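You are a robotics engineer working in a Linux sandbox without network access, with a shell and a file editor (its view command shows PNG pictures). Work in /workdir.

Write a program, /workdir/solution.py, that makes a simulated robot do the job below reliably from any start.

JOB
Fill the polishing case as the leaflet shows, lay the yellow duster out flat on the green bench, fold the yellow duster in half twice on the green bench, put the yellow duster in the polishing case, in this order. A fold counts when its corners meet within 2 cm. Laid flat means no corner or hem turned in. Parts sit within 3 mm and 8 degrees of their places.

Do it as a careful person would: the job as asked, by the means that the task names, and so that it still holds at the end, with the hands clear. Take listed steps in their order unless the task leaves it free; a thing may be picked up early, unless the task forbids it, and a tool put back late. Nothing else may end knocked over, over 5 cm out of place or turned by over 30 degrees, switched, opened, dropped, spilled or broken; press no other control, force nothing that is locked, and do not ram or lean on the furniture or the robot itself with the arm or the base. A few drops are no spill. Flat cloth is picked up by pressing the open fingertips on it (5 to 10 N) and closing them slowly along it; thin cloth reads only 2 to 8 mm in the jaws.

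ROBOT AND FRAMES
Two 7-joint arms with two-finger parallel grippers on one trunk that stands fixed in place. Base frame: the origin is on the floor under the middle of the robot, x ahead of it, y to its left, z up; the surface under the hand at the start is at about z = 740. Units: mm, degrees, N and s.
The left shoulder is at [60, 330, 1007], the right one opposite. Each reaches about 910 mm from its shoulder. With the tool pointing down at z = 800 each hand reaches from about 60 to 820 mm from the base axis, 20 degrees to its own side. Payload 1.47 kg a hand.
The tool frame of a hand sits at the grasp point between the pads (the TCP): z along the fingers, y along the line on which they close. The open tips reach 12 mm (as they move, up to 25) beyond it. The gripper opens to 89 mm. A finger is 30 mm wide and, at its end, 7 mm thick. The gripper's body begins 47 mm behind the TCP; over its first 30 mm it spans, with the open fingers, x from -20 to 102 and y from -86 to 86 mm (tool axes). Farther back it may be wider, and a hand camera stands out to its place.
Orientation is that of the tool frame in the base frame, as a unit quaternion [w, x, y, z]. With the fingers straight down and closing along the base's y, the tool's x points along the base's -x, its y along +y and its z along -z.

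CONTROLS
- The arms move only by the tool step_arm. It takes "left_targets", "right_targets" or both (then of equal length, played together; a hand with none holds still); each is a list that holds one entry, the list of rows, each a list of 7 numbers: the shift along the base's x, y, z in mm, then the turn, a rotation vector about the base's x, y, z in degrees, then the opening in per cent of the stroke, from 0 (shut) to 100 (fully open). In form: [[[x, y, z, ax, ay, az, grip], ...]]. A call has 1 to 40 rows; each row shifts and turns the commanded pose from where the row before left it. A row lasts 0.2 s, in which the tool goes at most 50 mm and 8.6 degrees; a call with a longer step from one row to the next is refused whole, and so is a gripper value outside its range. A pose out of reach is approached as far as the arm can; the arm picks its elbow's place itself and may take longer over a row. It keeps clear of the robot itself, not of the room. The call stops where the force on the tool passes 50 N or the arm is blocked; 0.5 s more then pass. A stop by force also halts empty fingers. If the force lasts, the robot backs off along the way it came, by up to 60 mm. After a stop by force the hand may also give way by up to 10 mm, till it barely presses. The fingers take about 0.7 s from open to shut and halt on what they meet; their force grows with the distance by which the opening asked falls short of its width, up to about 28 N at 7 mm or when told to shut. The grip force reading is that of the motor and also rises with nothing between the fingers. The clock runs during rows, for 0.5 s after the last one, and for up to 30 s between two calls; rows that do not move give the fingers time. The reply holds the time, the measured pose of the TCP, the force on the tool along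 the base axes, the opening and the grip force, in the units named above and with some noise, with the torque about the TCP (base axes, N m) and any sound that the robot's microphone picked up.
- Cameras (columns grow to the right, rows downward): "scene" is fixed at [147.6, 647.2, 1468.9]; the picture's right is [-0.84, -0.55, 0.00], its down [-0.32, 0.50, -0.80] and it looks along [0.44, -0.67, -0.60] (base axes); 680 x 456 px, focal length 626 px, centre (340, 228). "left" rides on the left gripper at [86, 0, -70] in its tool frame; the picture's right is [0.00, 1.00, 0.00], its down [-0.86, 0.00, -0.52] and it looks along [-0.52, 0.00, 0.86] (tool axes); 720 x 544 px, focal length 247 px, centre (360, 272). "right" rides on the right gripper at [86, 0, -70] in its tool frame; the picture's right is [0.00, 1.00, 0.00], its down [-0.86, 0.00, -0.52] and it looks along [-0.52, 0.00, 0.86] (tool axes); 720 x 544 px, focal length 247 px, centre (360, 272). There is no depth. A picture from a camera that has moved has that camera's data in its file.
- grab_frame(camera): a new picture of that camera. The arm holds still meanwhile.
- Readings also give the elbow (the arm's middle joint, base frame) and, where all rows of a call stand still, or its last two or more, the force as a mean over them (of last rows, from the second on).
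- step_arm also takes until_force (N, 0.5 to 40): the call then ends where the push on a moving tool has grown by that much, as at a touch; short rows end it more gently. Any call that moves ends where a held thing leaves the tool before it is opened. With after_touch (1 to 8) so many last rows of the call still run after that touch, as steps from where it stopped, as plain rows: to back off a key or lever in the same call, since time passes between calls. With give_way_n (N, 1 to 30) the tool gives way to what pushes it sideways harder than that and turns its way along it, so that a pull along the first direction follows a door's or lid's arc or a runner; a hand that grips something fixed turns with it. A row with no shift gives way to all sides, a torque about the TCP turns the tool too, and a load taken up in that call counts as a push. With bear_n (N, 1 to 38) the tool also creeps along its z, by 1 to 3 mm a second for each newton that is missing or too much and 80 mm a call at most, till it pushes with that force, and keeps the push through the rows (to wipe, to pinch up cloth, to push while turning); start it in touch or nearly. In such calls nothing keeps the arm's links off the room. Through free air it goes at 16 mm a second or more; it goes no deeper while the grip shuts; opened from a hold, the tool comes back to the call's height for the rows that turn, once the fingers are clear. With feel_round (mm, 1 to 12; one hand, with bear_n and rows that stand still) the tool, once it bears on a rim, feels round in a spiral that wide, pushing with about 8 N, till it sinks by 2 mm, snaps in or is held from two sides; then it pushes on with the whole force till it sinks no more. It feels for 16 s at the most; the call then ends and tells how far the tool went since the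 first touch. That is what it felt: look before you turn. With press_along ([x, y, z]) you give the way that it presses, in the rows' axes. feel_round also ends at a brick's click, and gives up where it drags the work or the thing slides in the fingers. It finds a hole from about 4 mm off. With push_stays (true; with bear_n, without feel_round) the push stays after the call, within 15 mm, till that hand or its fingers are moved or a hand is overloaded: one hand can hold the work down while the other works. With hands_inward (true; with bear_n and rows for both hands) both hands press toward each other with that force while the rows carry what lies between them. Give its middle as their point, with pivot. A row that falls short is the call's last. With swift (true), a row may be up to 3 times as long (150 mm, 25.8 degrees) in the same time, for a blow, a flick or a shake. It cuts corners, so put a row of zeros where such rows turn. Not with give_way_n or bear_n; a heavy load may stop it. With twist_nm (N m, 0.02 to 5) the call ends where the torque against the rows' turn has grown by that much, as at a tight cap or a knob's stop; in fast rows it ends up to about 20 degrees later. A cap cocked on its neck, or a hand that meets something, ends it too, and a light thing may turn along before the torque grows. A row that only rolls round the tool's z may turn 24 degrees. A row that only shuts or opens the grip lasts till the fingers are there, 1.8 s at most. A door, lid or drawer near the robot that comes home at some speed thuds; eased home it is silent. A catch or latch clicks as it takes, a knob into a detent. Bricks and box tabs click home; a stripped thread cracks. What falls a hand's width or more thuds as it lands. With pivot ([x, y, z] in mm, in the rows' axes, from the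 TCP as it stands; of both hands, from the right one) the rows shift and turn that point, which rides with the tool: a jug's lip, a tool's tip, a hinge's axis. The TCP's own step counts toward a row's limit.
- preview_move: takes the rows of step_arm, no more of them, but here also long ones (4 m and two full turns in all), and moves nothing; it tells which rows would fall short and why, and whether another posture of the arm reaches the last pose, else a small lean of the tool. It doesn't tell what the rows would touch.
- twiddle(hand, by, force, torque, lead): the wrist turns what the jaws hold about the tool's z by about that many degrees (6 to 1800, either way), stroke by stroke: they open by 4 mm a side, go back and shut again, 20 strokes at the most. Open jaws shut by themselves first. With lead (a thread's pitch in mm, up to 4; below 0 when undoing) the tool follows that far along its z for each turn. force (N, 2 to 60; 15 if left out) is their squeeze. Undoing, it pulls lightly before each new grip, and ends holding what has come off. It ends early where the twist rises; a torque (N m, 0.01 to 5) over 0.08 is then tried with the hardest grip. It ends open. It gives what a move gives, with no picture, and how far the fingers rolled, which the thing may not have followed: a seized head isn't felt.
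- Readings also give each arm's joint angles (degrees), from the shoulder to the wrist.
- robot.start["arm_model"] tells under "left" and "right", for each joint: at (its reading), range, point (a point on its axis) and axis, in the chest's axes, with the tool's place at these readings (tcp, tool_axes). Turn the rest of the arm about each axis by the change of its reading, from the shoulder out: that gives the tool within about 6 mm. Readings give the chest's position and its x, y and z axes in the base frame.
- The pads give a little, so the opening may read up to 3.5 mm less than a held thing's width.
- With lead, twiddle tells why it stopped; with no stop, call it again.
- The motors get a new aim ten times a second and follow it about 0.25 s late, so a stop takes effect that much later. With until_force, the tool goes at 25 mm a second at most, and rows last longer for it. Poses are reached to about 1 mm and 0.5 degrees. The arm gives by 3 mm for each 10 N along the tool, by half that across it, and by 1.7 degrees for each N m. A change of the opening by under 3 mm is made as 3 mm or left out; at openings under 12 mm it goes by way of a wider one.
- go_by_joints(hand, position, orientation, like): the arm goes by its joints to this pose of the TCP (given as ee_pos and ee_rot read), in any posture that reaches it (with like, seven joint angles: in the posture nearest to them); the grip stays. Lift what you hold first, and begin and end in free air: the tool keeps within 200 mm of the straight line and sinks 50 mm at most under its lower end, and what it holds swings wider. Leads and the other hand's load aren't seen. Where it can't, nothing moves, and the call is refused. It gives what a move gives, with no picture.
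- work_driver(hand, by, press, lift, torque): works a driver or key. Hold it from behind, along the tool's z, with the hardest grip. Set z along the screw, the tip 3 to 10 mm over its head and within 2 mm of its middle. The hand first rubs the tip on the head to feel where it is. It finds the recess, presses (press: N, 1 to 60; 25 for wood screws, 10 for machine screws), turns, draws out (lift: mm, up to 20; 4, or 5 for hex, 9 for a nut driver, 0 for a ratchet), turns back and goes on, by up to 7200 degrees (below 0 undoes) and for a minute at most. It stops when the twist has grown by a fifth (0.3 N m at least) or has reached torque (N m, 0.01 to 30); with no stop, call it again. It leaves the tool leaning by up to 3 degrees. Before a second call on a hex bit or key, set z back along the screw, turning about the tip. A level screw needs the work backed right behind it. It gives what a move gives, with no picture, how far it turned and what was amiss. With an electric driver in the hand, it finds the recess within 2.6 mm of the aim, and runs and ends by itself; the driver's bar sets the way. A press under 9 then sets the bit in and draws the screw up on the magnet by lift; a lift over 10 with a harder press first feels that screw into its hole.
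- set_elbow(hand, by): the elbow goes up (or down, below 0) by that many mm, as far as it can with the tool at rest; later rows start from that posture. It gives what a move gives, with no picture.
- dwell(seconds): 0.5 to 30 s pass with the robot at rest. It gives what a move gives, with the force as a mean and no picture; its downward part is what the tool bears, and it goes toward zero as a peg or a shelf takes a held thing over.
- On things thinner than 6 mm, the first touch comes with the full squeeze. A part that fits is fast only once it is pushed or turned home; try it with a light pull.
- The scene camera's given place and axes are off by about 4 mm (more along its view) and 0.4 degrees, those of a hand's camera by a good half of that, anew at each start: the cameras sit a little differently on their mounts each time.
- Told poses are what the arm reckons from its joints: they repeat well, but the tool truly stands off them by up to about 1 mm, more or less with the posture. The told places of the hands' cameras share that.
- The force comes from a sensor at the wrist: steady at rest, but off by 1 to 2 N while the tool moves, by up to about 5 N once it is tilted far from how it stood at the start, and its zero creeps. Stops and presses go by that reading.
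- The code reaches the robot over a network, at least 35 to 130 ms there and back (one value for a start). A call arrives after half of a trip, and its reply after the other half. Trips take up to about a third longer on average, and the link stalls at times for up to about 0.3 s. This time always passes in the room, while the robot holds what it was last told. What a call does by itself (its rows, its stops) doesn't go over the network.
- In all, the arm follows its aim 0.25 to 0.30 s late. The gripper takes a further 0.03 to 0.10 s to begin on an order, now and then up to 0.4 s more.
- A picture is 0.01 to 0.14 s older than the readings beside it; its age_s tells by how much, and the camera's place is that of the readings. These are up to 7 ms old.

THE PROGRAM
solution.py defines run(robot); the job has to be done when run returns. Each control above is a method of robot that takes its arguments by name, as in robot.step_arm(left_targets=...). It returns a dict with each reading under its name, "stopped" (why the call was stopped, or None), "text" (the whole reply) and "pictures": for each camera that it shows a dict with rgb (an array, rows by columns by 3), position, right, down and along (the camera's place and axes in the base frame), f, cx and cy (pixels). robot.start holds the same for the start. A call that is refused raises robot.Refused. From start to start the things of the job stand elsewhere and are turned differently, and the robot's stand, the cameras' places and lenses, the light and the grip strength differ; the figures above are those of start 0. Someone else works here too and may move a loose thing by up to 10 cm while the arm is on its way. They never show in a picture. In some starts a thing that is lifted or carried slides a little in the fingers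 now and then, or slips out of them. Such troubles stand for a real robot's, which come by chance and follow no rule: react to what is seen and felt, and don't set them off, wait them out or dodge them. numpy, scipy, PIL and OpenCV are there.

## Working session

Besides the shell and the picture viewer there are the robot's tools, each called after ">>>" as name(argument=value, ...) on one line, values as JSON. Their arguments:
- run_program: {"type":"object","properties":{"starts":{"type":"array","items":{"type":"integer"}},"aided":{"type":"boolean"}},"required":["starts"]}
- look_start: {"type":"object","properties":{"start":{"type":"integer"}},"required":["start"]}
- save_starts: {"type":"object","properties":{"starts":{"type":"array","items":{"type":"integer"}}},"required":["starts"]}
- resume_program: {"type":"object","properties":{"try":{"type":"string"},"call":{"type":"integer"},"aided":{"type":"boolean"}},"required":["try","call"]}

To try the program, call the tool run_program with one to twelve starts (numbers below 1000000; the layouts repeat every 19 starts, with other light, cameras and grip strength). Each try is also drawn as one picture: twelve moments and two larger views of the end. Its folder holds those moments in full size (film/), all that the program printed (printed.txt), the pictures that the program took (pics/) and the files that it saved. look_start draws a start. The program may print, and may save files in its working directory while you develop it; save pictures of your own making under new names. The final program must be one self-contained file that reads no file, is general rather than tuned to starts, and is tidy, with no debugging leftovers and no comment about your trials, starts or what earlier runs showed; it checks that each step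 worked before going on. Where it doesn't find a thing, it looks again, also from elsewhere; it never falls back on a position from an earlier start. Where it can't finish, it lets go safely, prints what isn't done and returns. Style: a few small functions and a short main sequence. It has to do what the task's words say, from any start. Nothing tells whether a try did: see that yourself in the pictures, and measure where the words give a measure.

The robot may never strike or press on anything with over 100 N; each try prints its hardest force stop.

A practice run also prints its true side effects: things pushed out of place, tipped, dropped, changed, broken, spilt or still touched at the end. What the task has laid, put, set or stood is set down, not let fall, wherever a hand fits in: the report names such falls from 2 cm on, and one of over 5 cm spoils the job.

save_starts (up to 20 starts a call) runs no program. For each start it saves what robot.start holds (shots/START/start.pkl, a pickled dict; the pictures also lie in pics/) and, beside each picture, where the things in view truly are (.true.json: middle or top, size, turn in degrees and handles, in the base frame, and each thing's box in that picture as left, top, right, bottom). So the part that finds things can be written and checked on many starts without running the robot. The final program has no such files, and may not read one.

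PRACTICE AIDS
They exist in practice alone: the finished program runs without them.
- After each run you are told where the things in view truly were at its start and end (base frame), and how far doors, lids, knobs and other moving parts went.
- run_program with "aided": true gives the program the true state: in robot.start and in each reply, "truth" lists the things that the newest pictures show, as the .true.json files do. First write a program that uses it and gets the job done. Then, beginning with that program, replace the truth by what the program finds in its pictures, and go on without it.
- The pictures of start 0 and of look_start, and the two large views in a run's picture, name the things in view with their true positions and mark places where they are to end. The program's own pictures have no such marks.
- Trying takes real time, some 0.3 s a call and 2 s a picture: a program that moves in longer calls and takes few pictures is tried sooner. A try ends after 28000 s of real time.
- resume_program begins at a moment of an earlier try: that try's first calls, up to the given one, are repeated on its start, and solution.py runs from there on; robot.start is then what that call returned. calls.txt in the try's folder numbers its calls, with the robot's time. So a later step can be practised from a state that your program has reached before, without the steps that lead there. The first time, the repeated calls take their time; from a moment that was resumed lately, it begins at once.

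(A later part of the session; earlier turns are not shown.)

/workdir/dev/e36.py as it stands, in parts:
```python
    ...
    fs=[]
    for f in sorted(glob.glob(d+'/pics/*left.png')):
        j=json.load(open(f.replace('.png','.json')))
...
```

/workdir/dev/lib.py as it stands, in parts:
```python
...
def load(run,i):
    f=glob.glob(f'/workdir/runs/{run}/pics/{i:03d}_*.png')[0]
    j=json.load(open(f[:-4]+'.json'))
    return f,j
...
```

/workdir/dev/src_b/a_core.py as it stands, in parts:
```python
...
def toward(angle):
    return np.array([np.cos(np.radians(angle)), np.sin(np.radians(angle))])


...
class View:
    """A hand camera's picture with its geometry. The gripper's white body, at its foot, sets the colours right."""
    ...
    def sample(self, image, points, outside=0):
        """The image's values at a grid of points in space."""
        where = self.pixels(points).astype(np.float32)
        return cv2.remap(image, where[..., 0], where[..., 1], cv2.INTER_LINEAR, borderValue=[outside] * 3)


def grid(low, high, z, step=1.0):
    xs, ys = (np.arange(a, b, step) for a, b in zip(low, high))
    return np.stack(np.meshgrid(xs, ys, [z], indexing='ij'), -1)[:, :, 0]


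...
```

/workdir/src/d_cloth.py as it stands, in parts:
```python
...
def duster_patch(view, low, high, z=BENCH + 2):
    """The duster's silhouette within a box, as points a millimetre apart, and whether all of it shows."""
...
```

```bash
cd /workdir; cp dev/src_b/* src/; cp dev/final_b.py solution.py; wc -l src/*; cat dev/t.sh; cat src/a_core.py src/c_case.py
```

```text
  233 src/a_core.py
   83 src/b_see.py
  261 src/c_case.py
  344 src/d_cloth.py
   54 src/e_main.py
  975 total
#!/bin/bash
# tidy build
cd /workdir; cat src/a_core.py src/b_see.py src/c_case.py src/d_cloth.py src/e_main.py | sed -E '/^\s*(note|probe|delta)\(/d; s/except Trouble as e:/except Trouble:/' > solution.py; python3 -m py_compile solution.py && ls -d runs/* | tail -1
"""Fill the polishing case, lay the duster flat, fold it twice and put it in the case.

Lengths are in mm and angles in degrees, in the base frame. A hand's pose is that of the point
between its shut fingertips. At yaw 0 the hand's camera is on the robot's side; lean tips the hand
toward its camera, tilt turns it so that one finger stands lower than the other.
"""
import itertools

import cv2
import numpy as np
from scipy import ndimage, optimize
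from scipy.spatial.transform import Rotation

BENCH = 740.0       # height of the bench top
TIP = 24.0          # shut fingertips beyond the TCP
OPEN = 88.8         # widest gap of the jaws
HANDS = ('left', 'right')
SHOULDER = {'left': np.array([60.0, 330.0]), 'right': np.array([60.0, -330.0])}
KEEP = np.nan       # in a pose: leave this value as it is


class Trouble(Exception):
    """A step did not come out as it should."""


# ---------------------------------------------------------------- geometry

def unit(v):
    return np.asarray(v, float) / np.linalg.norm(v)


def heading(v):
    return np.degrees(np.arctan2(v[1], v[0]))


def toward(angle):
    return np.array([np.cos(np.radians(angle)), np.sin(np.radians(angle))])


def left_of(v):
    return np.array([-v[1], v[0]])


def pose(xy=(KEEP, KEEP), z=KEEP, yaw=KEEP, lean=0.0, tilt=0.0, gap=KEEP):
    return np.array([xy[0], xy[1], z, yaw, lean, tilt, gap], float)


def stay(gap=KEEP):
    return pose(lean=KEEP, tilt=KEEP, gap=gap)


def attitude(p):
    return Rotation.from_euler('ZXY', [p[3], p[5], 180 - p[4]], degrees=True)


def pose_of(point, turn, gap=KEEP):
    yaw, tilt, lean = (turn * Rotation.from_euler('y', 180, degrees=True)).as_euler('ZXY', degrees=True)
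    return pose(point, point[2], yaw, -lean, tilt, gap)


def place(points, p):
    """Points given in a pose's own axes (z down, y along the closing line), in the base frame."""
    return p[:3] + attitude(p).apply(np.array(points, float))


def offset(p, shift=(0, 0, 0), spin=0.0, gap=KEEP):
    """The pose shifted along its own axes and spun round its own z."""
    return pose_of(place(shift, p), attitude(p) * Rotation.from_euler('z', spin, degrees=True), gap)


def carried(p, before, after):
    """Where p gets to when it is fixed to something that goes from one pose to another."""
    turn = attitude(after) * attitude(before).inv()
    return pose_of(after[:3] + turn.apply(p[:3] - before[:3]), turn * attitude(p))


def tcp(p):
    return place([0, 0, -TIP], p)


def wrist_yaw(hand, xy, yaw):
    """The same yaw, counted so that the wrist never rolls through its end stop."""
    stop = heading(xy - SHOULDER[hand])
    return stop + (yaw - stop) % 360


# ---------------------------------------------------------------- robot

class View:
    """A hand camera's picture with its geometry. The gripper's white body, at its foot, sets the colours right."""

    def __init__(self, picture, error=(0, 0, 0)):
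        rgb = np.asarray(picture['rgb'], np.float32)
        body = rgb[-30:-2, 130:-130].reshape(-1, 3)
        white = np.median(body[body.max(1) <= max(244, np.percentile(body.max(1), 5))], axis=0)     # unclipped pixels
        self.rgb = rgb * (white[1] / white)
        self.axes = np.array([picture[k] for k in ('right', 'down', 'along')], float)
        self.origin = np.array(picture['position'], float) - error
        self.focal, self.centre = picture['f'], np.array([picture['cx'], picture['cy']]) - 0.5

    def pixels(self, points):
        local = (np.asarray(points, float) - self.origin) @ self.axes.T
        return local[..., :2] / np.maximum(local[..., 2:], 1) * self.focal + self.centre

    def sample(self, image, points, outside=0):
        """The image's values at a grid of points in space."""
        where = self.pixels(points).astype(np.float32)
        return cv2.remap(image, where[..., 0], where[..., 1], cv2.INTER_LINEAR, borderValue=[outside] * 3)


def grid(low, high, z, step=1.0):
    xs, ys = (np.arange(a, b, step) for a, b in zip(low, high))
    return np.stack(np.meshgrid(xs, ys, [z], indexing='ij'), -1)[:, :, 0]


class Rig:
    """The two arms, driven by poses."""

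    def __init__(self, robot):
        self.robot, self.state = robot, robot.start
        self.asked = {h: self.gap(h) for h in HANDS}
        self.camera_error = {h: np.zeros(3) for h in HANDS}      # in the tool's axes

    def gap(self, hand):
        return self.state[hand + '_finger_gap']

    def at(self, hand):
        turn = Rotation.from_quat(np.roll(self.state[hand + '_ee_rot'], -1))
        p = pose_of(self.state[hand + '_ee_pos'] + turn.apply([0, 0, TIP]), turn, self.asked[hand])
        p[3] = wrist_yaw(hand, p[:2], p[3])
        return p

    def path(self, ways, speed):
        """For each hand the poses, row by row, through its waypoints; the hands keep in step."""
        path = {h: [self.at(h)] for h in ways}
        for goals in zip(*ways.values()):
            legs = {}
            for hand, goal in zip(ways, goals):
                start = path[hand][-1]
                goal = np.where(np.isnan(goal), start, goal)
                goal[3] = wrist_yaw(hand, goal[:2], goal[3])
                legs[hand] = start, goal
            count = int(max(max(np.linalg.norm(b[:3] - a[:3]) / speed, np.linalg.norm(b[3:6] - a[3:6]) / 7.5)
                            for a, b in legs.values())) + 1
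            for hand, (a, b) in legs.items():
                path[hand] += [np.append(a[:6] + (b - a)[:6] * (k + 1) / count, b[6]) for k in range(count)]
        return path

    def play(self, path, **options):
        rows = {h: [[*(tcp(b) - tcp(a)), *(attitude(b) * attitude(a).inv()).as_rotvec(degrees=True),
                     np.clip(100 * b[6] / OPEN, 0, 100)] for a, b in zip(p, p[1:])] for h, p in path.items()}
        for first in range(0, max(map(len, rows.values())), 40):
            part = {h + '_targets': [np.array(r[first:first + 40]).tolist()] for h, r in rows.items()}
            self.state = self.robot.step_arm(**part, **options)
            if self.state['stopped']:
                break
        self.asked.update({h: p[-1][6] for h, p in path.items()})
        return self.state['stopped']

    def move(self, ways, speed=40.0, **options):
        """Move the hands through their waypoints, at most `speed` mm a row. Returns why it stopped.

        A slow move goes on once more after a stop by a force that does not last.
        """
        path = self.path(ways, speed)
        stopped = self.play(path, **options)
        if stopped and 'force' in stopped and speed <= 30 and not options:
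            done = np.argmin(sum(np.linalg.norm((p[:-1] - self.at(h))[:, :6], axis=1) for h, p in path.items()))
            stopped = self.play(self.path({h: p[done + 1:] for h, p in path.items()}, speed))
        missed = [h for h, p in path.items() if np.linalg.norm(self.at(h)[:3] - p[-1][:3]) > 25]
        if missed and not options:
            raise Trouble(f'the {missed[0]} hand did not get there: {stopped or "out of reach"}')
        return stopped

    def go(self, hand, *way, **options):
        return self.move({hand: way}, **options)

    def press(self, hands, force):
        self.move({h: [stay()] * 3 for h in hands}, bear_n=force)

    def rise(self, hands, z):
        self.move({h: [pose(z=max(z, self.at(h)[2]), lean=KEEP, tilt=KEEP)] for h in hands})

    def unwind(self, hand, goal):
        """Go to a pose by the joints, into the plain elbow-up posture."""
        side = 1 if hand == 'right' else -1
        azimuth = heading(goal[:2] - SHOULDER[hand])
        like = [side * azimuth, 10, 0, 110, 0, 65, side * (180 - (goal[3] - azimuth) % 360)]
        self.state = self.robot.go_by_joints(hand=hand, position=tcp(goal).tolist(), like=np.array(like).tolist(),
                                             orientation=np.roll(attitude(goal).as_quat(), 1).tolist())

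    def look(self, hand):
        self.go(hand, stay(), stay(), stay())
        picture = self.robot.grab_frame(camera=hand)['pictures'][hand]
        return View(picture, attitude(self.at(hand)).apply(self.camera_error[hand]))

    def look_from(self, hand, xy, z, yaw):
        """A picture with the camera straight over xy and the fingertips at z."""
        self.rise([hand], z)
        self.go(hand, pose(xy + 86 * toward(yaw), KEEP, yaw), pose(z=z))
        return self.look(hand)

    def calibrate(self, hand, yaw, seen, seen_opposite, height_error=0.0):
        """Learn the camera's offset from one point's place as seen at this yaw and at the opposite one."""
        error = np.append((seen - seen_opposite) / 2, height_error)
        self.camera_error[hand] += attitude(pose(yaw=yaw)).inv().apply(error)

    def look_down(self, hand, xy, height, yaw):
        """A picture from that height over the bench, with xy in the part that the fingers leave free."""
        spot = xy + toward(yaw) * (86 - 0.22 * height)
        reach = spot - SHOULDER[hand]
        spot = SHOULDER[hand] + unit(reach) * min(np.linalg.norm(reach), 560)
        self.go(hand, pose(spot, BENCH + height - 70 - TIP, yaw, gap=OPEN))
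        return self.look(hand)


REST = {'left': pose((420, 400), 1000, 270, gap=OPEN), 'right': pose((360, -520), 1000, 90, gap=OPEN)}


def park(rig, hand):
    """Take the hand as near to its rest as the arm's posture allows, and from there into the plain posture."""
    rig.rise([hand], 900)
    rig.play(rig.path({hand: [REST[hand]]}, 40))
    rig.unwind(hand, REST[hand])


def shove(rig, hand, start, goal):
    """Press the fingertips on a thing and slide it from one pose to another."""
    rig.go(hand, pose(start, start[2] + 80, start[3], gap=start[6]), pose(start, start[2] + 3), stay(), stay())
    rig.go(hand, *[stay()] * 6, bear_n=5.5)
    rig.go(hand, pose(goal, yaw=goal[3]), speed=20, bear_n=5.5)
    rig.rise([hand], 860)


# ---------------------------------------------------------------- the case and its parts

RIM, INLAY, FLOOR = 784.0, 774.0, 758.0     # heights of the case's rim, the parts' inlay and the empty compartment
PLACES = {'blue': (4.5, 98), 'red': (-36, 98), 'white': (-76.5, 98), 'wheel': (62, 98)}
CASE = [rectangle((208, 300)), rectangle((196, 90), (0, 99)), rectangle((196, 192), (0, -48)),
        *[rectangle((32, 40), PLACES[name], -3) for name in ('blue', 'red', 'white')]]
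UPRIGHT, WHEEL = (22, 30, 62), (54, 54, 20)
BAR_SIZES = [UPRIGHT, (62, 30, 22), (62, 22, 30)]
LEVELS = BENCH, BENCH + 12, INLAY, INLAY + 16       # bench, board, inlay, the sockets' tops
OVER = 880.0                    # fingertips at this height carry a part clear over the others


class Case:
    """The case's pose (x away from the robot, y to the right) and the x of the bench's front edge."""

    def __init__(self, rig):
        self.find(rig)
        spot = self.at(*PLACES['red'])
        views = [rig.look_from('right', spot, OVER, yaw) for yaw in (270, 90)]
        one, other = (fit([view], CASE, self.pose, (8, 8, 8, 1.5))[1] for view in views)
        rig.calibrate('right', 270, one[:2], other[:2], (one[2] + other[2]) / 2 - RIM)
        self.pose = pose((one[:2] + other[:2]) / 2, RIM, other[3])
        note('calibrated', one, other, rig.camera_error['right'])

    def at(self, x, y):
        return place((x, y, 0), self.pose)[:2]

    def find(self, rig):
        def wood(x, y):
            return np.maximum(box(x, y, (208, 300)), -box(x, y, (196, 90), (0, 99)))

        for xy in (560, -270), (640, -350), (480, -100), (560, -500):
            view = rig.look_from('right', xy, 1120, 180)
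            contrast, self.pose = match(view, {'brown': wood}, 200, (300, -600), (750, 50), RIM, 3, range(140, 221, 2))
            strength, self.pose = fit([view], CASE, self.pose, (14, 14, 0, 6))
            lane = grid(self.pose[:2] + (-400, 170), self.pose[:2] + (-100, 380), BENCH)
            beyond = np.median(view.sample(tint(view, 'green'), lane), axis=1) < 0.4
            note('case', contrast, strength, self.pose)
            if contrast > 0.4 and strength > 0.8 and beyond.any():
                self.front = lane[beyond][:, 0, 0].max()
                return
        raise Trouble('the case is not to be seen')

    def measure(self, rig, view):
        """Take the case's pose anew from a close picture. False if the case had gone and had to be sought."""
        strength, found = fit([view], CASE, self.pose, (8, 8, 3, 2))
        note('measure', strength, found, found - self.pose)
        there = strength > 0.55 and np.linalg.norm(found[:2] - self.pose[:2]) < 6
        if there:
            self.pose = pose(found, RIM, found[3])
        else:
            self.find(rig)
        return there


class Part:
    """A bar or the wheel; its pose is that of its top face's middle."""

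    def __init__(self, name, size, where):
        self.name, self.size, self.pose = name, size, where
        self.upright = size in (UPRIGHT, WHEEL)

    def top(self):
        if self.name == 'wheel':
            return [circle(27), circle(13.5)]
        return [rectangle(np.subtract(self.size[:2], 0.4))]

    def seat(self, case):
        return pose(case.at(*PLACES[self.name]), INLAY + self.size[2], case.pose[3])

    def seated(self, case):
        off = self.pose - self.seat(case)
        return self.upright and np.linalg.norm(off[:2]) < 3.5 and abs(off[2]) < 7


def sight(view, name, low, high, step):
    """The likeliest place of a part within a box: (contrast, part)."""
    found = []
    for size, base in itertools.product([WHEEL] if name == 'wheel' else BAR_SIZES, LEVELS):
        if name == 'wheel':
            marks, yaws = {'cream': ring(13.5, 27), 'brown': ring(6.5, 13.5)}, [180]
        else:
            marks, yaws = {name: lambda x, y: box(x, y, size)}, range(90, 270, 10)
        contrast, where = match(view, marks, 44, low, high, base + size[2], step, yaws)
        found.append((contrast, Part(name, size, where)))
    return max(found, key=lambda f: f[0] - 0.1 * f[1].upright)      # a lying bar's end looks like an upright one


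def inspect(rig, case, name, xy):
    """Measure a part from straight above; None if it is not near xy."""
    low, high = np.maximum(xy - 65, (case.front + 8, -np.inf)), xy + 65
    for _ in range(3):
        view = rig.look_from('right', xy, OVER, 90)
        contrast, part = sight(view, name, low, high, 1)
        off, xy = np.linalg.norm(part.pose[:2] - xy), part.pose[:2]
        note('inspect', name, contrast, off, part.size)
        if contrast < 0.4:
            break
        if off < 9 and name == 'wheel':
            views = [view, rig.look_from('right', xy - (0, 80), OVER, 90)]
            _, top = fit(views, part.top(), part.pose, (5, 5, 16, 0, 28, 28))
            slant = (place((0, 0, 10), top) - top[:3])[:2]
            part.upright = np.linalg.norm(slant) < 1.2
            part.pose = pose(top[:2] + slant * (not part.upright), top[2], heading(slant))
            return part
        if off < 9 and contrast > 0.56:
            _, part.pose = fit([view], part.top(), part.pose, (3, 3, 16, 8))
            return part
    return None


def survey(rig, case, names):
    """Look over the bench, from one place after another, until all these parts are found."""
    parts = {}
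    for spot in (20, -230), (20, 20), (230, -200), (230, 60), (20, -420), (230, -420), (20, 220):
        x, y = np.add(spot, (case.front, case.pose[1]))
        view = rig.look_from('right', np.array([x, y]), 1040, 90)
        low, high = (case.front + 8, y - 110), (min(case.pose[0] + 98, x + 150), y + 230)
        for name in [n for n in names if n not in parts]:
            contrast, part = sight(view, name, low, high, 2)
            note('survey', name, contrast, part.pose)
            part = contrast > 0.3 and inspect(rig, case, name, part.pose[:2])
            if part:
                parts[name] = part
        if len(parts) == len(names):
            return parts
    raise Trouble(f'not to be seen: {", ".join(n for n in names if n not in parts)}')


def best_grip(part, around):
    """The best grip: the hand's pose, the room round its fingers, and whether the part can go in when held so."""
    grips = []
    for spin in range(0, 360, 180 if not part.upright else 15 if part.name == 'wheel' else 90):
        width = part.size[1 if spin % 180 == 0 else 0]
        hold = offset(part.pose, (0, 0, min(26, 0.65 * part.size[2])), spin, width + 12)
        x, y, z = attitude(hold).inv().apply(around - hold[:3]).T
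        room = np.max([np.abs(x) - 15, np.abs(y) - hold[6] / 2 - 7 + 0.35 * z, z], axis=0).min()
        roll = abs((hold[3] - heading(hold[:2] - SHOULDER['right'])) % 360 - 180)
        ready = part.upright and width == part.size[1]
        if roll < 155:
            grips.append((min(room, 8) + 7 * ready - roll / 100, hold, room, ready))
    return max(grips, key=lambda g: g[0])[1:]


def way_in(part, around, case):
    """How far the part can go away from the bench's edge without meeting anything."""
    x, y = (around[:, :2] - part.pose[:2]).T
    return max(0, np.min(x[(x > 0) & (np.abs(y) < 32)] - 34, initial=case.front + 90 - part.pose[0]))


def draw_clear(rig, case, part, around):
    """Slide a lying part away from what leaves the fingers no room."""
    away = part.pose[:2] - around[:, :2]
    goal = part.pose[:2] + 30 * unit(np.sum(away / np.linalg.norm(away, axis=1, keepdims=True) ** 4, axis=0))
    goal[0] = max(goal[0], case.front + 45)
    shove(rig, 'right', pose(part.pose, part.pose[2] + 5, part.pose[3], gap=0), pose(goal, yaw=part.pose[3]))
    part.pose[:2] = goal


def take(rig, hold, inward=0.0):
    """Come in along the fingers, grip, and lift away from the bench's edge. Returns the hand's pose at the grip."""
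    near = offset(hold, (0, 0, -34), gap=hold[6])
    rig.go('right', pose(near, OVER, near[3], gap=hold[6]), near, stay())
    if rig.go('right', hold, until_force=8):
        note('touched', rig.at('right') - hold)
        rig.go('right', offset(rig.at('right'), (0, 0, -2)))
    rig.go('right', stay(0), stay(), stay())
    gripped = rig.at('right')
    note('shut', rig.gap('right'))
    if abs(rig.gap('right') - (hold[6] - 12)) > 7:
        release(rig)
        raise Trouble('the fingers did not shut on the part')
    rig.go('right', *[pose(gripped[:2] + (x, 0), z, *gripped[3:6])
                      for x, z in ((0, gripped[2] + 8), (inward, gripped[2] + 20), (inward, OVER))])
    if rig.gap('right') < 10:
        raise Trouble('the part has slipped')
    return gripped


def release(rig):
    rig.go('right', stay(rig.gap('right') + 12), stay())
    rig.rise(['right'], OVER)


def set_down(rig, spot, lean=0.0):
    """Lower what the hand holds till it touches the bench, and let go."""
    rig.rise(['right'], OVER)
    rig.go('right', pose(spot, OVER, 180, lean), pose(z=BENCH + 70, lean=lean), stay(), stay())
    rig.go('right', pose(z=BENCH + 3, lean=lean), until_force=4)
    note('set down', rig.at('right'))
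    release(rig)


def stand_up(rig, spot, width):
    """Take the bar that lies at this spot slantwise by its near end, and swing it upright."""
    take(rig, pose(spot - (12, 0), BENCH + 14, 180, -50, gap=width + 12))
    set_down(rig, spot, 40)


def insert(rig, case, part, gripped):
    """Bring the held part over its place and push it home."""
    for _ in range(3):
        home = carried(gripped, part.pose, part.seat(case))
        rig.go('right', pose(home, OVER, *home[3:]))
        if case.measure(rig, rig.look('right')):
            break
    note('held', held_error(rig, part, gripped), rig.gap('right'))
    home = carried(gripped, part.pose, part.seat(case))
    rig.go('right', pose(home, home[2] + (44 if part.name == 'wheel' else 28), *home[3:]), stay(), stay())
    rig.go('right', pose(home, home[2] - 9, *home[3:]), until_force=10)
    note('down', rig.at('right')[:3] - home[:3])
    if rig.at('right')[2] > home[2] + 6:
        rig.go('right', stay(), stay(), bear_n=12, feel_round=4)
        note('felt', rig.at('right')[:3] - home[:3])
    if rig.at('right')[2] > home[2] + 6 or rig.gap('right') < 10:
        raise Trouble('the part does not go in')
    release(rig)


def fit_part(rig, case, parts, name):
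    """Bring one part to its place; after each go, look where it is."""
    clearing = np.array([max(case.front + 130, 410), min(case.pose[1] - 290, -580)])     # wide of the shoulder
    for _ in range(9):
        part = parts[name] = inspect(rig, case, name, parts[name].pose[:2]) or survey(rig, case, [name])[name]
        note(name, part.size, part.pose, part.pose[:3] - truth(name))
        if part.seated(case):
            return
        others = [place(p.top()[0], p.pose) for p in parts.values() if p is not part]
        around = np.vstack([place(np.vstack(CASE), case.pose), *others])
        hold, room, ready = best_grip(part, around)
        note('grip', ready, room, hold)
        part.pose[3] = hold[3]
        try:
            if room < -1 and part.size != UPRIGHT:
                draw_clear(rig, case, part, around)
                continue
            gripped = take(rig, hold, way_in(part, around, case))
            if ready:
                insert(rig, case, part, gripped)
                part.pose = part.seat(case)
            else:
                part.pose[:2] = clearing
                set_down(rig, clearing)
                if part.size not in (UPRIGHT, WHEEL):
                    stand_up(rig, clearing, part.size[1])
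                    park(rig, 'right')
        except Trouble as e:
            note('TROUBLE', e)
            if rig.asked['right'] == 0 and rig.gap('right') > 10:
                part.pose[:2] = clearing
                set_down(rig, clearing)
            park(rig, 'right')
    raise Trouble(f'the {name} part is not in its place')


def fill_case(rig, case):
    parts = survey(rig, case, PLACES)
    for name in [*PLACES] * 2:      # the second round finds what a later part has disturbed
        fit_part(rig, case, parts, name)
```

```bash
cd /workdir; cat src/d_cloth.py src/e_main.py | head -c 29000
```

```text
# ---------------------------------------------------------------- the duster

SIDE = 300.0        # the duster's edge
BITE = 48.0         # length of cloth that a pinch gathers
OFF_MIDDLE = 22.0   # the folded duster is carried this far from an edge's middle, toward its corners


class Site:
    """Where the duster is laid out (its near right corner) and where its folded strip goes (the middle)."""

    def __init__(self, rig, case):
        y = case.pose[1]
        view = rig.look_from('right', (case.front + 100, y + 130), 1040, 90)
        lane = grid((case.front + 45, y + 60), (case.front + 110, y + 300), BENCH + 8)
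        taken = np.median(view.sample(tint(view, 'green'), lane), axis=0) < 0.3
        self.front, self.free_from = case.front, lane[0, taken, 1].max(initial=y + 150) + 5
        x = np.clip(case.front + 40, 285, 375)
        self.corner = np.array([x, max(self.free_from + 30, -60)])
        self.strip = np.array([max(x + 160, 475), max(self.free_from + 65, -25) + 75])


def yellow(rgb):
    """Above 0 on the duster; below 0 on the green bench, on wood and on grey things."""
    r, g, b = np.moveaxis(rgb, -1, 0)
    return (np.minimum(r, 1.7 * g - 0.7 * r) - b) / (r + g + b + 30) - 0.09


def duster_patch(view, low, high, z=BENCH + 2):
    """The duster's silhouette within a box, as points a millimetre apart, and whether all of it shows."""
    points = grid(low, high, z)
    score = view.sample(yellow(cv2.GaussianBlur(view.rgb, (0, 0), 0.7)), points, outside=-1)
    mask = ndimage.binary_opening(score > 0, iterations=2)
    labels, _ = ndimage.label(mask | ndimage.binary_closing(mask, iterations=4))    # bridges the sheen on a ridge
    votes = np.bincount(labels[score > 0.06], minlength=2)[1:]
    if votes.max() < min(2500, 0.03 * score.size):
        return None, False
    patch = ndimage.binary_fill_holes(labels == votes.argmax() + 1)
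    patch = ndimage.binary_dilation(patch, iterations=4, mask=patch | (score > 0))
    columns, rows = view.pixels(points[patch]).T
    height, width = view.rgb.shape[:2]
    whole = min(columns.min(), rows.min(), width - columns.max(), 0.56 * height - rows.max()) > 3
    return points[patch][:, :2], whole


def find_duster(rig, site, guess, height=450, yaw=270):
    """Look at the duster from above until all of it is in the picture."""
    others = [site.corner + (300, 400), site.corner + (150, 100), site.corner + (300, 200)]
    for _ in range(5):
        view = rig.look_down('left', guess, height, yaw)
        patch, whole = duster_patch(view, (site.front - 25, site.free_from), site.corner + (720, 620))
        if whole:
            return patch
        if patch is None and not others:
            break
        guess = others.pop() if patch is None else (patch.min(0) + patch.max(0)) / 2
        height = min(height + 50, 520)
    raise Trouble('the duster is not to be seen')


def corners_of(patch):
    """The four corners of a silhouette, anticlockwise from the near right one."""
    hull = cv2.approxPolyDP(cv2.convexHull(patch.astype(np.float32)), 3, True)[:, 0].astype(float)
    bulk = [np.mean(np.linalg.norm(patch - p, axis=1) < 25) * len(patch) / (np.pi * 25 ** 2) for p in hull]

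    def merit(pick):
        return cv2.contourArea(hull[list(pick)].astype(np.float32)) * (1 - np.mean([bulk[i] for i in pick]))

    if len(hull) < 4:
        raise Trouble('the duster shows no four corners')
    corners = hull[list(max(itertools.combinations(range(len(hull)), 4), key=merit))]
    return np.roll(corners, -corners.sum(1).argmin(), axis=0)


def inside(patch, corner):
    """A spot for the fingertips just inside a corner."""
    return corner + 28 * unit(patch[np.linalg.norm(patch - corner, axis=1) < 35].mean(0) - corner)


def edge_along(patch, start, direction, width=12):
    """The silhouette's last point on the line from start in that direction."""
    offsets = np.empty((0, 2)) if patch is None else patch - start
    lane = offsets[np.abs(offsets @ left_of(direction)) < width] @ direction
    if not len(lane):
        raise Trouble('the duster has lost its shape')
    return start + direction * np.sort(lane)[-min(len(lane), 6)]


def slide(rig, strokes):
    """Press the shut fingertips on the cloth and draw it from one spot to another."""
    rig.move({h: [pose(a, 860, REST[h][3], gap=0), pose(a, BENCH + 4)] for h, (a, _) in strokes.items()})
    rig.press(strokes, 4)
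    rig.move({h: [pose(b)] for h, (_, b) in strokes.items()}, speed=12, bear_n=4)
    rig.rise(strokes, 860)


def lay_flat(rig, site):
    """Draw the corners out to those of a square until the duster covers all of it. Returns its silhouette."""
    square = site.corner + np.array([(0, 0), (SIDE, 0), (SIDE, SIDE), (0, SIDE)])
    spots = square + 20 * np.array([(1, 1), (-1, 1), (-1, -1), (1, -1)])
    guess = site.corner + (330, 350)
    for _ in range(12):
        patch = find_duster(rig, site, guess)
        corners = corners_of(patch)
        off = np.linalg.norm(corners - square, axis=1)
        sides = np.linalg.norm(corners - np.roll(corners, 1, axis=0), axis=1)
        if off.max() < 14 and sides.min() > SIDE - 10 and len(patch) > 0.955 * SIDE ** 2:
            return patch
        grips = np.array([inside(patch, c) for c in corners])
        goals = np.where(off[:, None] < 25, grips + square - corners, spots)
        if np.linalg.norm(grips[0] - SHOULDER['right']) > 670:
            slide(rig, {'left': (grips[0], spots[0] + (60, 40))})
            guess = spots[0] + (170, 150)
            continue
        left, right = (3, 0) if off[[0, 3]].max() > min(15, off[[1, 2]].max()) else (2, 1)
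        slide(rig, {'left': (grips[left], goals[left]), 'right': (grips[right], goals[right])})
        park(rig, 'right')
        guess = square.mean(0)
    raise Trouble('the duster does not lie flat')


def measure_flat(rig, site, patch):
    """The flat duster's silhouette, freed of the left camera's offset by two opposite looks."""
    one, other = (find_duster(rig, site, patch.mean(0), 400, yaw) for yaw in (90, 270))
    rig.calibrate('left', 90, one.mean(0), other.mean(0))
    return other + (one.mean(0) - other.mean(0)) / 2


def check_size(patch, length, width, slack=32):
    sides = sorted(cv2.minAreaRect(patch.astype(np.float32))[1])
    if np.abs(np.subtract(sides, (width, length))).max() > slack or len(patch) < 0.85 * length * width:
        raise Trouble(f'the duster measures {sides[1]:.0f} by {sides[0]:.0f} mm')


def closing(start, slip=0.0, until=15, step=6, steepest=5):
    """Waypoints on which the jaws close slowly from this pose; the hand goes `slip` mm along its closing line."""
    gaps = [*np.arange(start[6] - step, until, -step)] + [0, 0, 0] * (until <= 15)
    along = left_of(toward(start[3])) * slip / start[6]
    tilts = [np.clip(start[5] * (start[6] + 7) / (g + 7), -steepest, steepest) for g in gaps]
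    return [pose(start[:2] + along * (start[6] - g), KEEP, start[3], start[4], t, g) for g, t in zip(gaps, tilts)]


def pinch(rig, starts, force, slips=None):
    """Set the open fingertips on the cloth, press and gather it between them. Returns the jaws' gaps."""
    rig.move({h: [pose(p, BENCH + 50, *p[3:]), pose(p, BENCH + 3 + 0.26 * p[4], *p[3:])] for h, p in starts.items()})
    rig.press(starts, force)
    rig.move({h: closing(p, slips[h] if slips else 0) for h, p in starts.items()}, bear_n=force)
    return [rig.gap(h) for h in starts]


def together(rig, *stages, **options):
    """Move both hands; each stage is a pair of poses, left and right."""
    return rig.move(dict(zip(HANDS, zip(*stages))), **options)


def fold_first(rig, site):
    """Lift the flat duster by its middle line, turn it, and lay it down with the fold toward the case."""
    patch = measure_flat(rig, site, lay_flat(rig, site))
    corners = corners_of(patch)
    ends = (corners[2] + corners[3]) / 2, (corners[0] + corners[1]) / 2
    line = unit(ends[0] - ends[1])
    ends = edge_along(patch, ends[0], line) - 19 * line, edge_along(patch, ends[1], -line) + 19 * line
    middle = (ends[0] + ends[1]) / 2 + 2 * left_of(line)       # the upper half lands a little long
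    half = np.linalg.norm(ends[0] - ends[1]) / 2

    def hands(xy, z, angle, gap=KEEP, tilt=0):
        return [pose(xy + side * half * toward(angle), z, angle + 180, 0, tilt * (side < 0), gap) for side in (1, -1)]

    start, angle = heading(line), 8.0
    across = -left_of(toward(angle))
    crease = site.strip + 75 * across
    hang = crease - 230 * across
    for hand, over in zip(HANDS, hands(middle, 940, start)):
        rig.unwind(hand, over)
    together(rig, hands(middle, 900, start, BITE))
    if not all(1 < gap < 3.6 for gap in pinch(rig, dict(zip(HANDS, hands(middle, BENCH, start, BITE))), 7)):
        raise Trouble('the pinch did not raise one clean ridge')
    together(rig, *[hands(middle + (hang - middle) * k, 905, start + (angle - start) * k)
                    for k in np.linspace(0, 1, 6)], speed=20)
    together(rig, *[hands(crease - across * s, z, angle, tilt=tilt) for s, z, tilt in
                    ((230, 905, 0), (230, 892, 0), (120, 870, 0), (30, 800, -20), (0, 758, -25))], speed=30)
    together(rig, hands(crease, 758, angle, 40, -25), speed=15)
    together(rig, hands(crease + across * 15, 820, angle, tilt=-15), speed=30)
    together(rig, [pose(site.strip + (60, 130), 960, 270), pose(site.strip + (-100, -150), 960, 100)])


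def layer_left_behind(view):
    """Whether cloth shows beyond the left hand's fingers, which have lifted the strip's end and moved on."""
    column = int(view.centre[0]) + 25
    return np.sum(yellow(view.rgb[150:330, column:column + 90]) > 0.06) > 100


def follow_near_end(rig, near, way, margin):
    """The hands' goals on the strip's near end, seen anew: the lower half slides as the upper one is drawn over it."""
    across, gain = left_of(way), {'left': 1.3, 'right': 1.0}
    seen = {h: duster_patch(rig.look(h), near[h] - 70, near[h] + 70)[0] for h in HANDS}
    try:
        sideways = (edge_along(seen['left'], near['left'] - way * 15, -across) - near['left']) @ across + margin
        onward = {h: (edge_along(seen[h], near[h], way) - near[h]) @ way * gain[h] for h in HANDS}
    except Trouble:
        note('near end not seen')
        return near
    note('near', onward['left'], sideways, onward['right'])
    return {h: near[h] + way * np.clip(onward[h], -20, 20) + across * np.clip(sideways, -12, 12) for h in HANDS}


def fold_second(rig, site, bite=56, short=46):
    """Take the strip's far end, both layers, and lay it over on the near end."""
    patch = find_duster(rig, site, site.strip, 300)
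    check_size(patch, SIDE, SIDE / 2)
    corners = corners_of(patch)
    way = unit(corners[3] - corners[2])
    across = left_of(way)
    width = (edge_along(patch, corners[2] + way * 30, across) - corners[2]) @ across
    lanes = {'left': 25, 'right': width - 22}
    far = {h: edge_along(patch, corners[2] + across * lanes[h], -way, 15) for h in HANDS}
    near = {h: edge_along(patch, corners[3] + across * lanes[h], way) for h in HANDS}
    probe(rig, 'b0', corners, far['left'], near['left'], far['right'], near['right'])
    yaw = {'left': heading(across), 'right': heading(-across)}
    lean, ahead = {'left': 0, 'right': 10}, {'left': -1, 'right': 1}

    def hands(share, z, tilt, more=0.0, gap=KEEP, spread=5, aside=0):
        """Poses at that share of the way, `more` mm further on, pointing back by tilt."""
        return [pose(far[h] + (near[h] - far[h]) * share + way * more + across * aside, z,
                     yaw[h], lean[h] + spread, -tilt * ahead[h], gap) for h in HANDS]

    starts = dict(zip(HANDS, hands(0, BENCH, 0, bite / 2 - 3, bite, 0)))
    starts['left'][5] = -1.9
    for hand, p in starts.items():
        rig.unwind(hand, pose(p[:2] - toward(p[3]) * 100, 940, p[3]))
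    rig.move({h: [pose(p[:2] - toward(p[3]) * 40, 860, *p[3:])] for h, p in starts.items()})
    slips = {h: ahead[h] * bite / 2 for h in HANDS}
    if pinch(rig, starts, 11, slips)[0] > 9:    # a short upper layer wedges the jaws: undo that and take more of it
        rig.go('left', *closing(starts['left'], slips['left'])[-4::-1], bear_n=11)
        pinch(rig, {'left': starts['left'] + np.pad(6 * way, (0, 5))}, 11, slips)
    together(rig, hands(0, 790, 0, bite + 8), hands(0.32, 830, 0), speed=12)
    probe(rig, 'lift2')
    if not (1 < rig.gap('left') < 9 and 1 < rig.gap('right') < 13.5) or layer_left_behind(rig.look('left')):
        lay_back = hands(0, 775, 0, 45), hands(0, 750, 0, 25), hands(0, 750, 0, 25, 40), hands(0, 790, 0, 0)
        smooth = hands(0, 790, 0, 80, 0), hands(0, 745, 0, 80), hands(0, 745, 0, -10), hands(0, 860, 0)
        together(rig, *lay_back, speed=10)
        together(rig, *smooth, speed=12)
        raise Trouble('the hands do not hold both layers cleanly')
    together(rig, hands(0.5, 843, 5), hands(0.68, 820, 12), hands(0.76, 796, 17), speed=12)
    probe(rig, 'mid')
    near.update(follow_near_end(rig, near, way, lanes['left'] - 3))
    together(rig, hands(1, 761, 22, -short), speed=12)
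    probe(rig, 'b')
    together(rig, hands(1, 761, 22, -short, 40), hands(1, 808, 8, 30 - short), speed=8)
    together(rig, hands(1, 825, 0, -30, 0), speed=30)
    probe(rig, 'let2')
    together(rig, hands(1, 780, 0, -56, aside=-8), hands(1, 744, 0, -12, aside=-8), speed=8)    # pat the corners down
    rig.rise(HANDS, 860)
    probe(rig, 'pat')
    rig.go('right', pose(near['right'] + across * 100, 900, yaw['right']))
    park(rig, 'right')
    park(rig, 'left')


def bench_corner(rig, site):
    """The near left corner of the green top."""
    corner = np.array([site.front, site.corner[1] + 500])
    for _ in range(5):
        view = rig.look_from('left', corner + (70, -30), 950, 270)
        points = grid(corner - (40, 200), corner + (100, 55), BENCH)
        green = view.sample(tint(view, 'green'), points) > 0.4
        guess, corner = corner, np.array([points[green.mean(1) > 0.2, 0, 0].min(initial=corner[0] + 100),
                                          points[0, green.mean(0) > 0.4, 1].max(initial=corner[1] - 200)])
        if np.linalg.norm(corner - guess) < 25:
            return corner
    raise Trouble('the end of the bench is not to be seen')


def hang_over(rig, site, goal):
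    """Slide the folded duster till the middle of its open left edge is at the goal. Returns where that is."""
    guess = site.strip - (70, 0)
    for slack in range(6, 16, 2):
        patch = find_duster(rig, site, guess, 300)
        check_size(patch, SIDE / 2, SIDE / 2)
        corners = corners_of(patch)
        out = unit(corners[2] + corners[3] - corners[0] - corners[1])
        edge = edge_along(patch, corners.mean(0), out, 40)
        note('edge', edge - goal, heading(out))
        if np.linalg.norm(edge - goal) < slack + 3 and abs(heading(out) - 90) < slack:
            return edge
        shove(rig, 'left', pose(edge - 62 * out, BENCH, heading(-out), gap=70), pose(goal - (0, 62), yaw=270))
        guess = goal - (0, 75)
    raise Trouble('the folded duster does not slide to the end of the bench')


def slanted(xy, z, tilt, gap=KEEP, yaw=180):
    """A pose that points to the right and down, with the hand's body swung toward the robot."""
    return pose(xy, z, yaw, -24, tilt, gap)


def take_packet(rig, site):
    """Let the folded duster stand out over the bench's end, take all its layers by their faces and lift it."""
    corner = bench_corner(rig, site)
    edge = hang_over(rig, site, corner + (73, 38))
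    grip = np.array([edge[0] - OFF_MIDDLE, corner[1] + 10])
    probe(rig, 'hung')
    rig.unwind('left', slanted(grip + (-35, 80), 860, 50))
    rig.go('left', slanted(grip + (-22, 50), BENCH + 5, 82, 60), stay(), speed=30)
    if rig.go('left', slanted(grip, BENCH - 2, 82), until_force=8):
        raise Trouble('there is no room beside the bench')
    probe(rig, 'in')
    rig.go('left', *[stay(gap) for gap in (45, 30, 15, 0, 0)])
    probe(rig, 'shut')
    if not 2 < rig.gap('left') < 8:
        rig.go('left', stay(60), stay(), slanted(grip + (-22, 50), BENCH + 5, 82))
        raise Trouble('the fingers did not get the folded duster')
    lift = slanted(grip, 770, 70), slanted(grip + (5, -20), 840, 50), slanted(grip + (40, -45), 920, 42)
    rig.go('left', *lift, speed=15)
    probe(rig, 'lifted')
    rig.go('left', slanted((480, min(grip[1] - 100, 300)), 920, 42), speed=30)      # wide of the shoulder


def put_in_case(rig, case):
    """Trail the hanging packet out over the compartment's floor, and draw the fingers off it."""
    def over(left, height, gap=KEEP):
        return slanted(case.at(5 - OFF_MIDDLE, -48 - left), FLOOR + height, 42, gap, case.pose[3])

    rig.go('left', over(-40, 185), speed=30)
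    rig.go('left', over(-54, 155), over(-46, 122), over(-16, 88), over(15, 52), over(35, 28), over(45, 16), speed=12)
    probe(rig, 'laid')
    rig.go('left', over(41, 21, 16), over(41, 21), over(79, 51), over(95, 120), speed=8)
    park(rig, 'left')


def check_in_case(rig, case):
    """See that the duster lies within the compartment; if not, slide it toward the middle."""
    middle = case.at(0, -48)
    for _ in range(3):
        view = rig.look_from('right', case.at(0, -20), 950, 90)
        patch, _ = duster_patch(view, middle - 200, middle + 200, FLOOR + 4)
        if patch is None:
            break
        off = (patch.min(0) + patch.max(0)) / 2 - middle
        note('in case', patch.min(0) - middle, patch.max(0) - middle)
        if np.abs(patch - middle).max() < 98:
            return
        start = middle + np.clip(off, -35, 35) / 2
        shove(rig, 'right', pose(start, FLOOR, 90, gap=70), pose(start - np.clip(off, -60, 60), yaw=90))
    raise Trouble('the duster does not lie within the case')


# ---------------------------------------------------------------- the job

def let_go(rig):
    """Lower whatever is still held, open the hands and take them clear."""
    for hand in HANDS:
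        try:
            if rig.asked[hand] == 0 and rig.gap(hand) > 1:
                rig.go(hand, pose(z=BENCH + 12, lean=KEEP, tilt=KEEP), until_force=4)
            rig.go(hand, stay(rig.gap(hand) + 25), stay())
            rig.rise([hand], 940)
        except (Trouble, rig.robot.Refused):
            continue


def attempt(step, rig, *things):
    """Do a step that checks itself, and begin it anew where it goes wrong."""
    for _ in range(3):
        try:
            return step(rig, *things)
        except Trouble as e:
            note('TROUBLE', e)
            let_go(rig)
            for hand in HANDS:
                park(rig, hand)
    return step(rig, *things)


def run(robot):
    rig = Rig(robot)
    steps = ['fill the case', 'lay the duster flat', 'fold it twice', 'put it in the case']
    try:
        for hand in HANDS:
            rig.unwind(hand, REST[hand])
        case = attempt(Case, rig)
        attempt(fill_case, rig, case)
        steps.pop(0)
        site = Site(rig, case)
        park(rig, 'right')
        lay_flat(rig, site)
        steps.pop(0)
        attempt(fold_first, rig, site)
        attempt(fold_second, rig, site)
        steps.pop(0)
        case.measure(rig, rig.look_from('right', case.at(*PLACES['red']), OVER, 90))
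        park(rig, 'right')
        attempt(take_packet, rig, site)
        put_in_case(rig, case)
        check_in_case(rig, case)
        park(rig, 'right')
    except (Trouble, robot.Refused) as trouble:
        let_go(rig)
        print(f'Not done: {", ".join(steps)} ({trouble})')
```

```bash
cd /workdir; for d in runs/213_*; do echo $d $(grep -E "^case " $d/printed.txt | head -1 | cut -c1-80); grep -E "^b0|TROUBLE" $d/printed.txt | grep -v "does not go in" | cut -c1-260; done; cat dev/b.sh; ls dev | head -80
```

```text
runs/213_start367
runs/213_start368
TROUBLE the fingers did not shut on the part
runs/213_start369
runs/213_start370
runs/213_start371
runs/213_start372
TROUBLE the part has slipped
TROUBLE the blue part is not in its place
TROUBLE the blue part is not in its place
TROUBLE the blue part is not in its place
TROUBLE the part has slipped
TROUBLE the part has slipped
runs/213_start373
runs/213_start374
runs/213_start377
TROUBLE the hands do not hold both layers cleanly
TROUBLE the hands do not hold both layers cleanly
runs/213_start378
TROUBLE the fingers did not shut on the part
TROUBLE the pinch did not raise one clean ridge
runs/213_start379
runs/213_start381
TROUBLE the part has slipped
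TROUBLE the hands do not hold both layers cleanly
#!/bin/bash
cd /workdir; cat src/a_core.py src/b_see.py src/c_case.py src/d_cloth.py src/e_main.py dev/hook.py dev/wrap.py dev/fake.py $@ > solution.py; python3 -m py_compile solution.py && ls -d runs/* | tail -1
a.png
a1.png
a2.png
at.py
b.png
b.sh
base.py
cl.py
crop.sh
data.py
e1.py
e10.py
e11.py
e12.py
e13.py
e14.py
e15.py
e16.py
e17.py
e18.py
e19.py
e2.py
e20.py
e21.py
e22.py
e23.py
e24.py
e25.py
e26.py
e27.py
e28.py
e29.py
e3.py
e30.py
e31.py
e32.py
e33.py
e34.py
e35.py
e36.py
e37.py
e4.py
e40.py
e41.py
e42.py
e43.py
e44.py
e45.py
e46.py
e47.pkl
e47.py
e5.py
e6.py
e7.py
e8.py
e9.py
ex.py
f2.py
fake.py
final_a.py
final_b.py
fold2_edge.py
fold2_mid.py
hook.py
last.sh
lib.py
lp.py
lr.py
m1.py
m2.py
m3.py
m4.py
m5.py
m_left.png
m_right.png
m_scene.png
mont.py
montage.py
p.sh
pm.py
```

```bash
cd /workdir; cat runs/213_start381/printed.txt | cut -c1-220 | tail -30; echo; cat runs/213_start377/printed.txt | cut -c1-220 | tail -30; ls runs/213_start381 runs/213_start381/pics | tail -30; cat dev/e45.py | head -60
```

```text
TROUBLE the part has slipped
TROUBLE the hands do not hold both layers cleanly
Not done: fold it twice, put it in the case (it found no way there; nothing moved)

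TROUBLE the hands do not hold both layers cleanly
TROUBLE the hands do not hold both layers cleanly
F2 [11] -9,6 -6,1 -11,2; F2 [10] -8,5 -6,3 -10,2; case [12] -9,4 -6,-3 -12,-1; 
264_right.json
264_right.png
268_right.json
268_right.png
272_right.json
272_right.png
277_right.json
277_right.png
281_right.json
281_right.png
287_left.json
287_left.png
295_left.json
295_left.png
306_left.json
306_left.png
317_left.json
317_left.png
320_left.json
320_left.png
323_left.json
323_left.png
326_left.json
326_left.png
329_left.json
329_left.png
345_left.json
345_left.png
372_left.json
372_left.png
import json,numpy as np,cv2,sys,glob
exec(''.join(open('src/%s.py'%n).read() for n in ('a_core','b_see','c_case','d_cloth')))
def V(f):
    j=json.load(open(f.replace('.png','.json'))); j['rgb']=cv2.imread(f)[...,::-1]
    return View(j)
rows=[]
for run in sys.argv[1:]:
    d='runs/'+run.replace('_','_start')
    fs=sorted(f for f in glob.glob(d+'/pics/*.png') if '/000_' not in f)
    J=[json.load(open(f.replace('.png','.json'))) for f in fs]
    i=[i for i,(f,j) in enumerate(zip(fs,J)) if 'right' in f and j['position'][2]<880 and j['along'][1]>0.6 and abs(j['right'][2])>0.2][-1]
    out=[cv2.resize(cv2.imread(fs[k])[160:370,250:460],(240,240)) for k in (i-2,i-1)]
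    ks=[k for k in range(i+1,len(fs)) if 'left' in fs[k] and abs(J[k]['position'][2]-1040)<3]
    for k,z in ((ks[0],742),(ks[-1],742),(len(fs)-1,760)):
        v=V(fs[k]); p,_=duster_patch(v,(150,-450),(900,800),z); lo=(p.min(0)+p.max(0))/2-96
        im=v.sample(v.rgb,grid(lo,lo+191.9,z,0.8)); g=im.mean(2); im=im*(1+2*(g-cv2.GaussianBlur(g,(0,0),8))/g.clip(20))[...,None].clip(0.3,1.3)*170/np.median(g[90:150,90:150])*0.8
        out.append(np.ascontiguousarray(im.clip(0,255).astype(np.uint8)[...,::-1].transpose(1,0,2)[::-1]))
    r=np.hstack(out); cv2.putText(r,run,(3,12),0,0.45,(0,0,255)); rows.append(r)
cv2.imwrite('dev/a.png',np.vstack(rows))
```

```bash
cd /workdir; cat > dev/e48.py <<'E'
import json,numpy as np,cv2,sys,glob
exec(''.join(open('src/%s.py'%n).read() for n in ('a_core','b_see','c_case','d_cloth')))
def V(f):
    j=json.load(open(f.replace('.png','.json'))); j['rgb']=cv2.imread(f)[...,::-1]
    return View(j),j
for run in sys.argv[1:]:
    d='runs/'+run.replace('_','_start')
    fs=sorted(f for f in glob.glob(d+'/pics/*left.png') if '/000_' not in f)
    out=[]
    for f in fs:
        v,j=V(f)
        if abs(j['position'][2]-1040)<3:
            p,w=duster_patch(v,(150,-450),(900,800),742)
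            if p is None: continue
            s=sorted(cv2.minAreaRect(p.astype(np.float32))[1])
            if s[1]>220:
                nom=np.array(j['position'][:2])+toward(270)*0.22*300
                print(run,f[-12:],'nominal',nom.round(),'mean',p.mean(0).round(),p.min(0),p.max(0))
                im=v.sample(v.rgb,grid((300,-100),(800,300),742,1))
                out.append(im.clip(0,255).astype(np.uint8)[...,::-1].transpose(1,0,2)[::-1])
    if len(out)>1: cv2.imwrite('dev/a_%s.png'%run,np.hstack(out))
E
python3 dev/e48.py 213_381 213_377 213_367 213_368 213_369 213_370 213_371 213_373 213_374 213_378 213_379; python3 -c "
import cv2,numpy as np
a=cv2.imread('/workdir/dev/a_213_381.png');b=cv2.imread('/workdir/dev/a_213_377.png')
w=max(a.shape[1],b.shape[1])
p=lambda x:np.pad(x,((0,0),(0,w-x.shape[1]),(0,0)))
cv2.imwrite('/workdir/dev/a.png',np.vstack([p(a),p(b)]))"
```

```text
213_381 345_left.png nominal [534.  52.] mean [534.  22.] [365. -69.] [704. 111.]
213_381 372_left.png nominal [532.  52.] mean [620.  31.] [460. -61.] [780. 119.]
213_377 271_left.png nominal [475.  49.] mean [476.  21.] [309. -73.] [638. 110.]
213_377 295_left.png nominal [474.  48.] mean [511.  28.] [346. -61.] [678. 112.]
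213_377 319_left.png nominal [474.  49.] mean [559.  24.] [392. -77.] [721. 122.]
213_367 281_left.png nominal [475.  92.] mean [477.  64.] [312. -24.] [641. 151.]
213_368 343_left.png nominal [534.  51.] mean [537.  25.] [369. -68.] [705. 113.]
213_370 259_left.png nominal [534.  51.] mean [535.  21.] [366. -70.] [706. 116.]
213_371 260_left.png nominal [508.  48.] mean [511.  26.] [341. -72.] [682. 119.]
213_373 274_left.png nominal [512. 140.] mean [513. 113.] [344.  21.] [682. 205.]
213_374 287_left.png nominal [532.  49.] mean [532.  22.] [366. -65.] [696. 106.]
213_378 375_left.png nominal [474.  92.] mean [476.  65.] [308. -24.] [640. 152.]
213_379 293_left.png nominal [476. 141.] mean [474. 112.] [309.  24.] [639. 201.]
```

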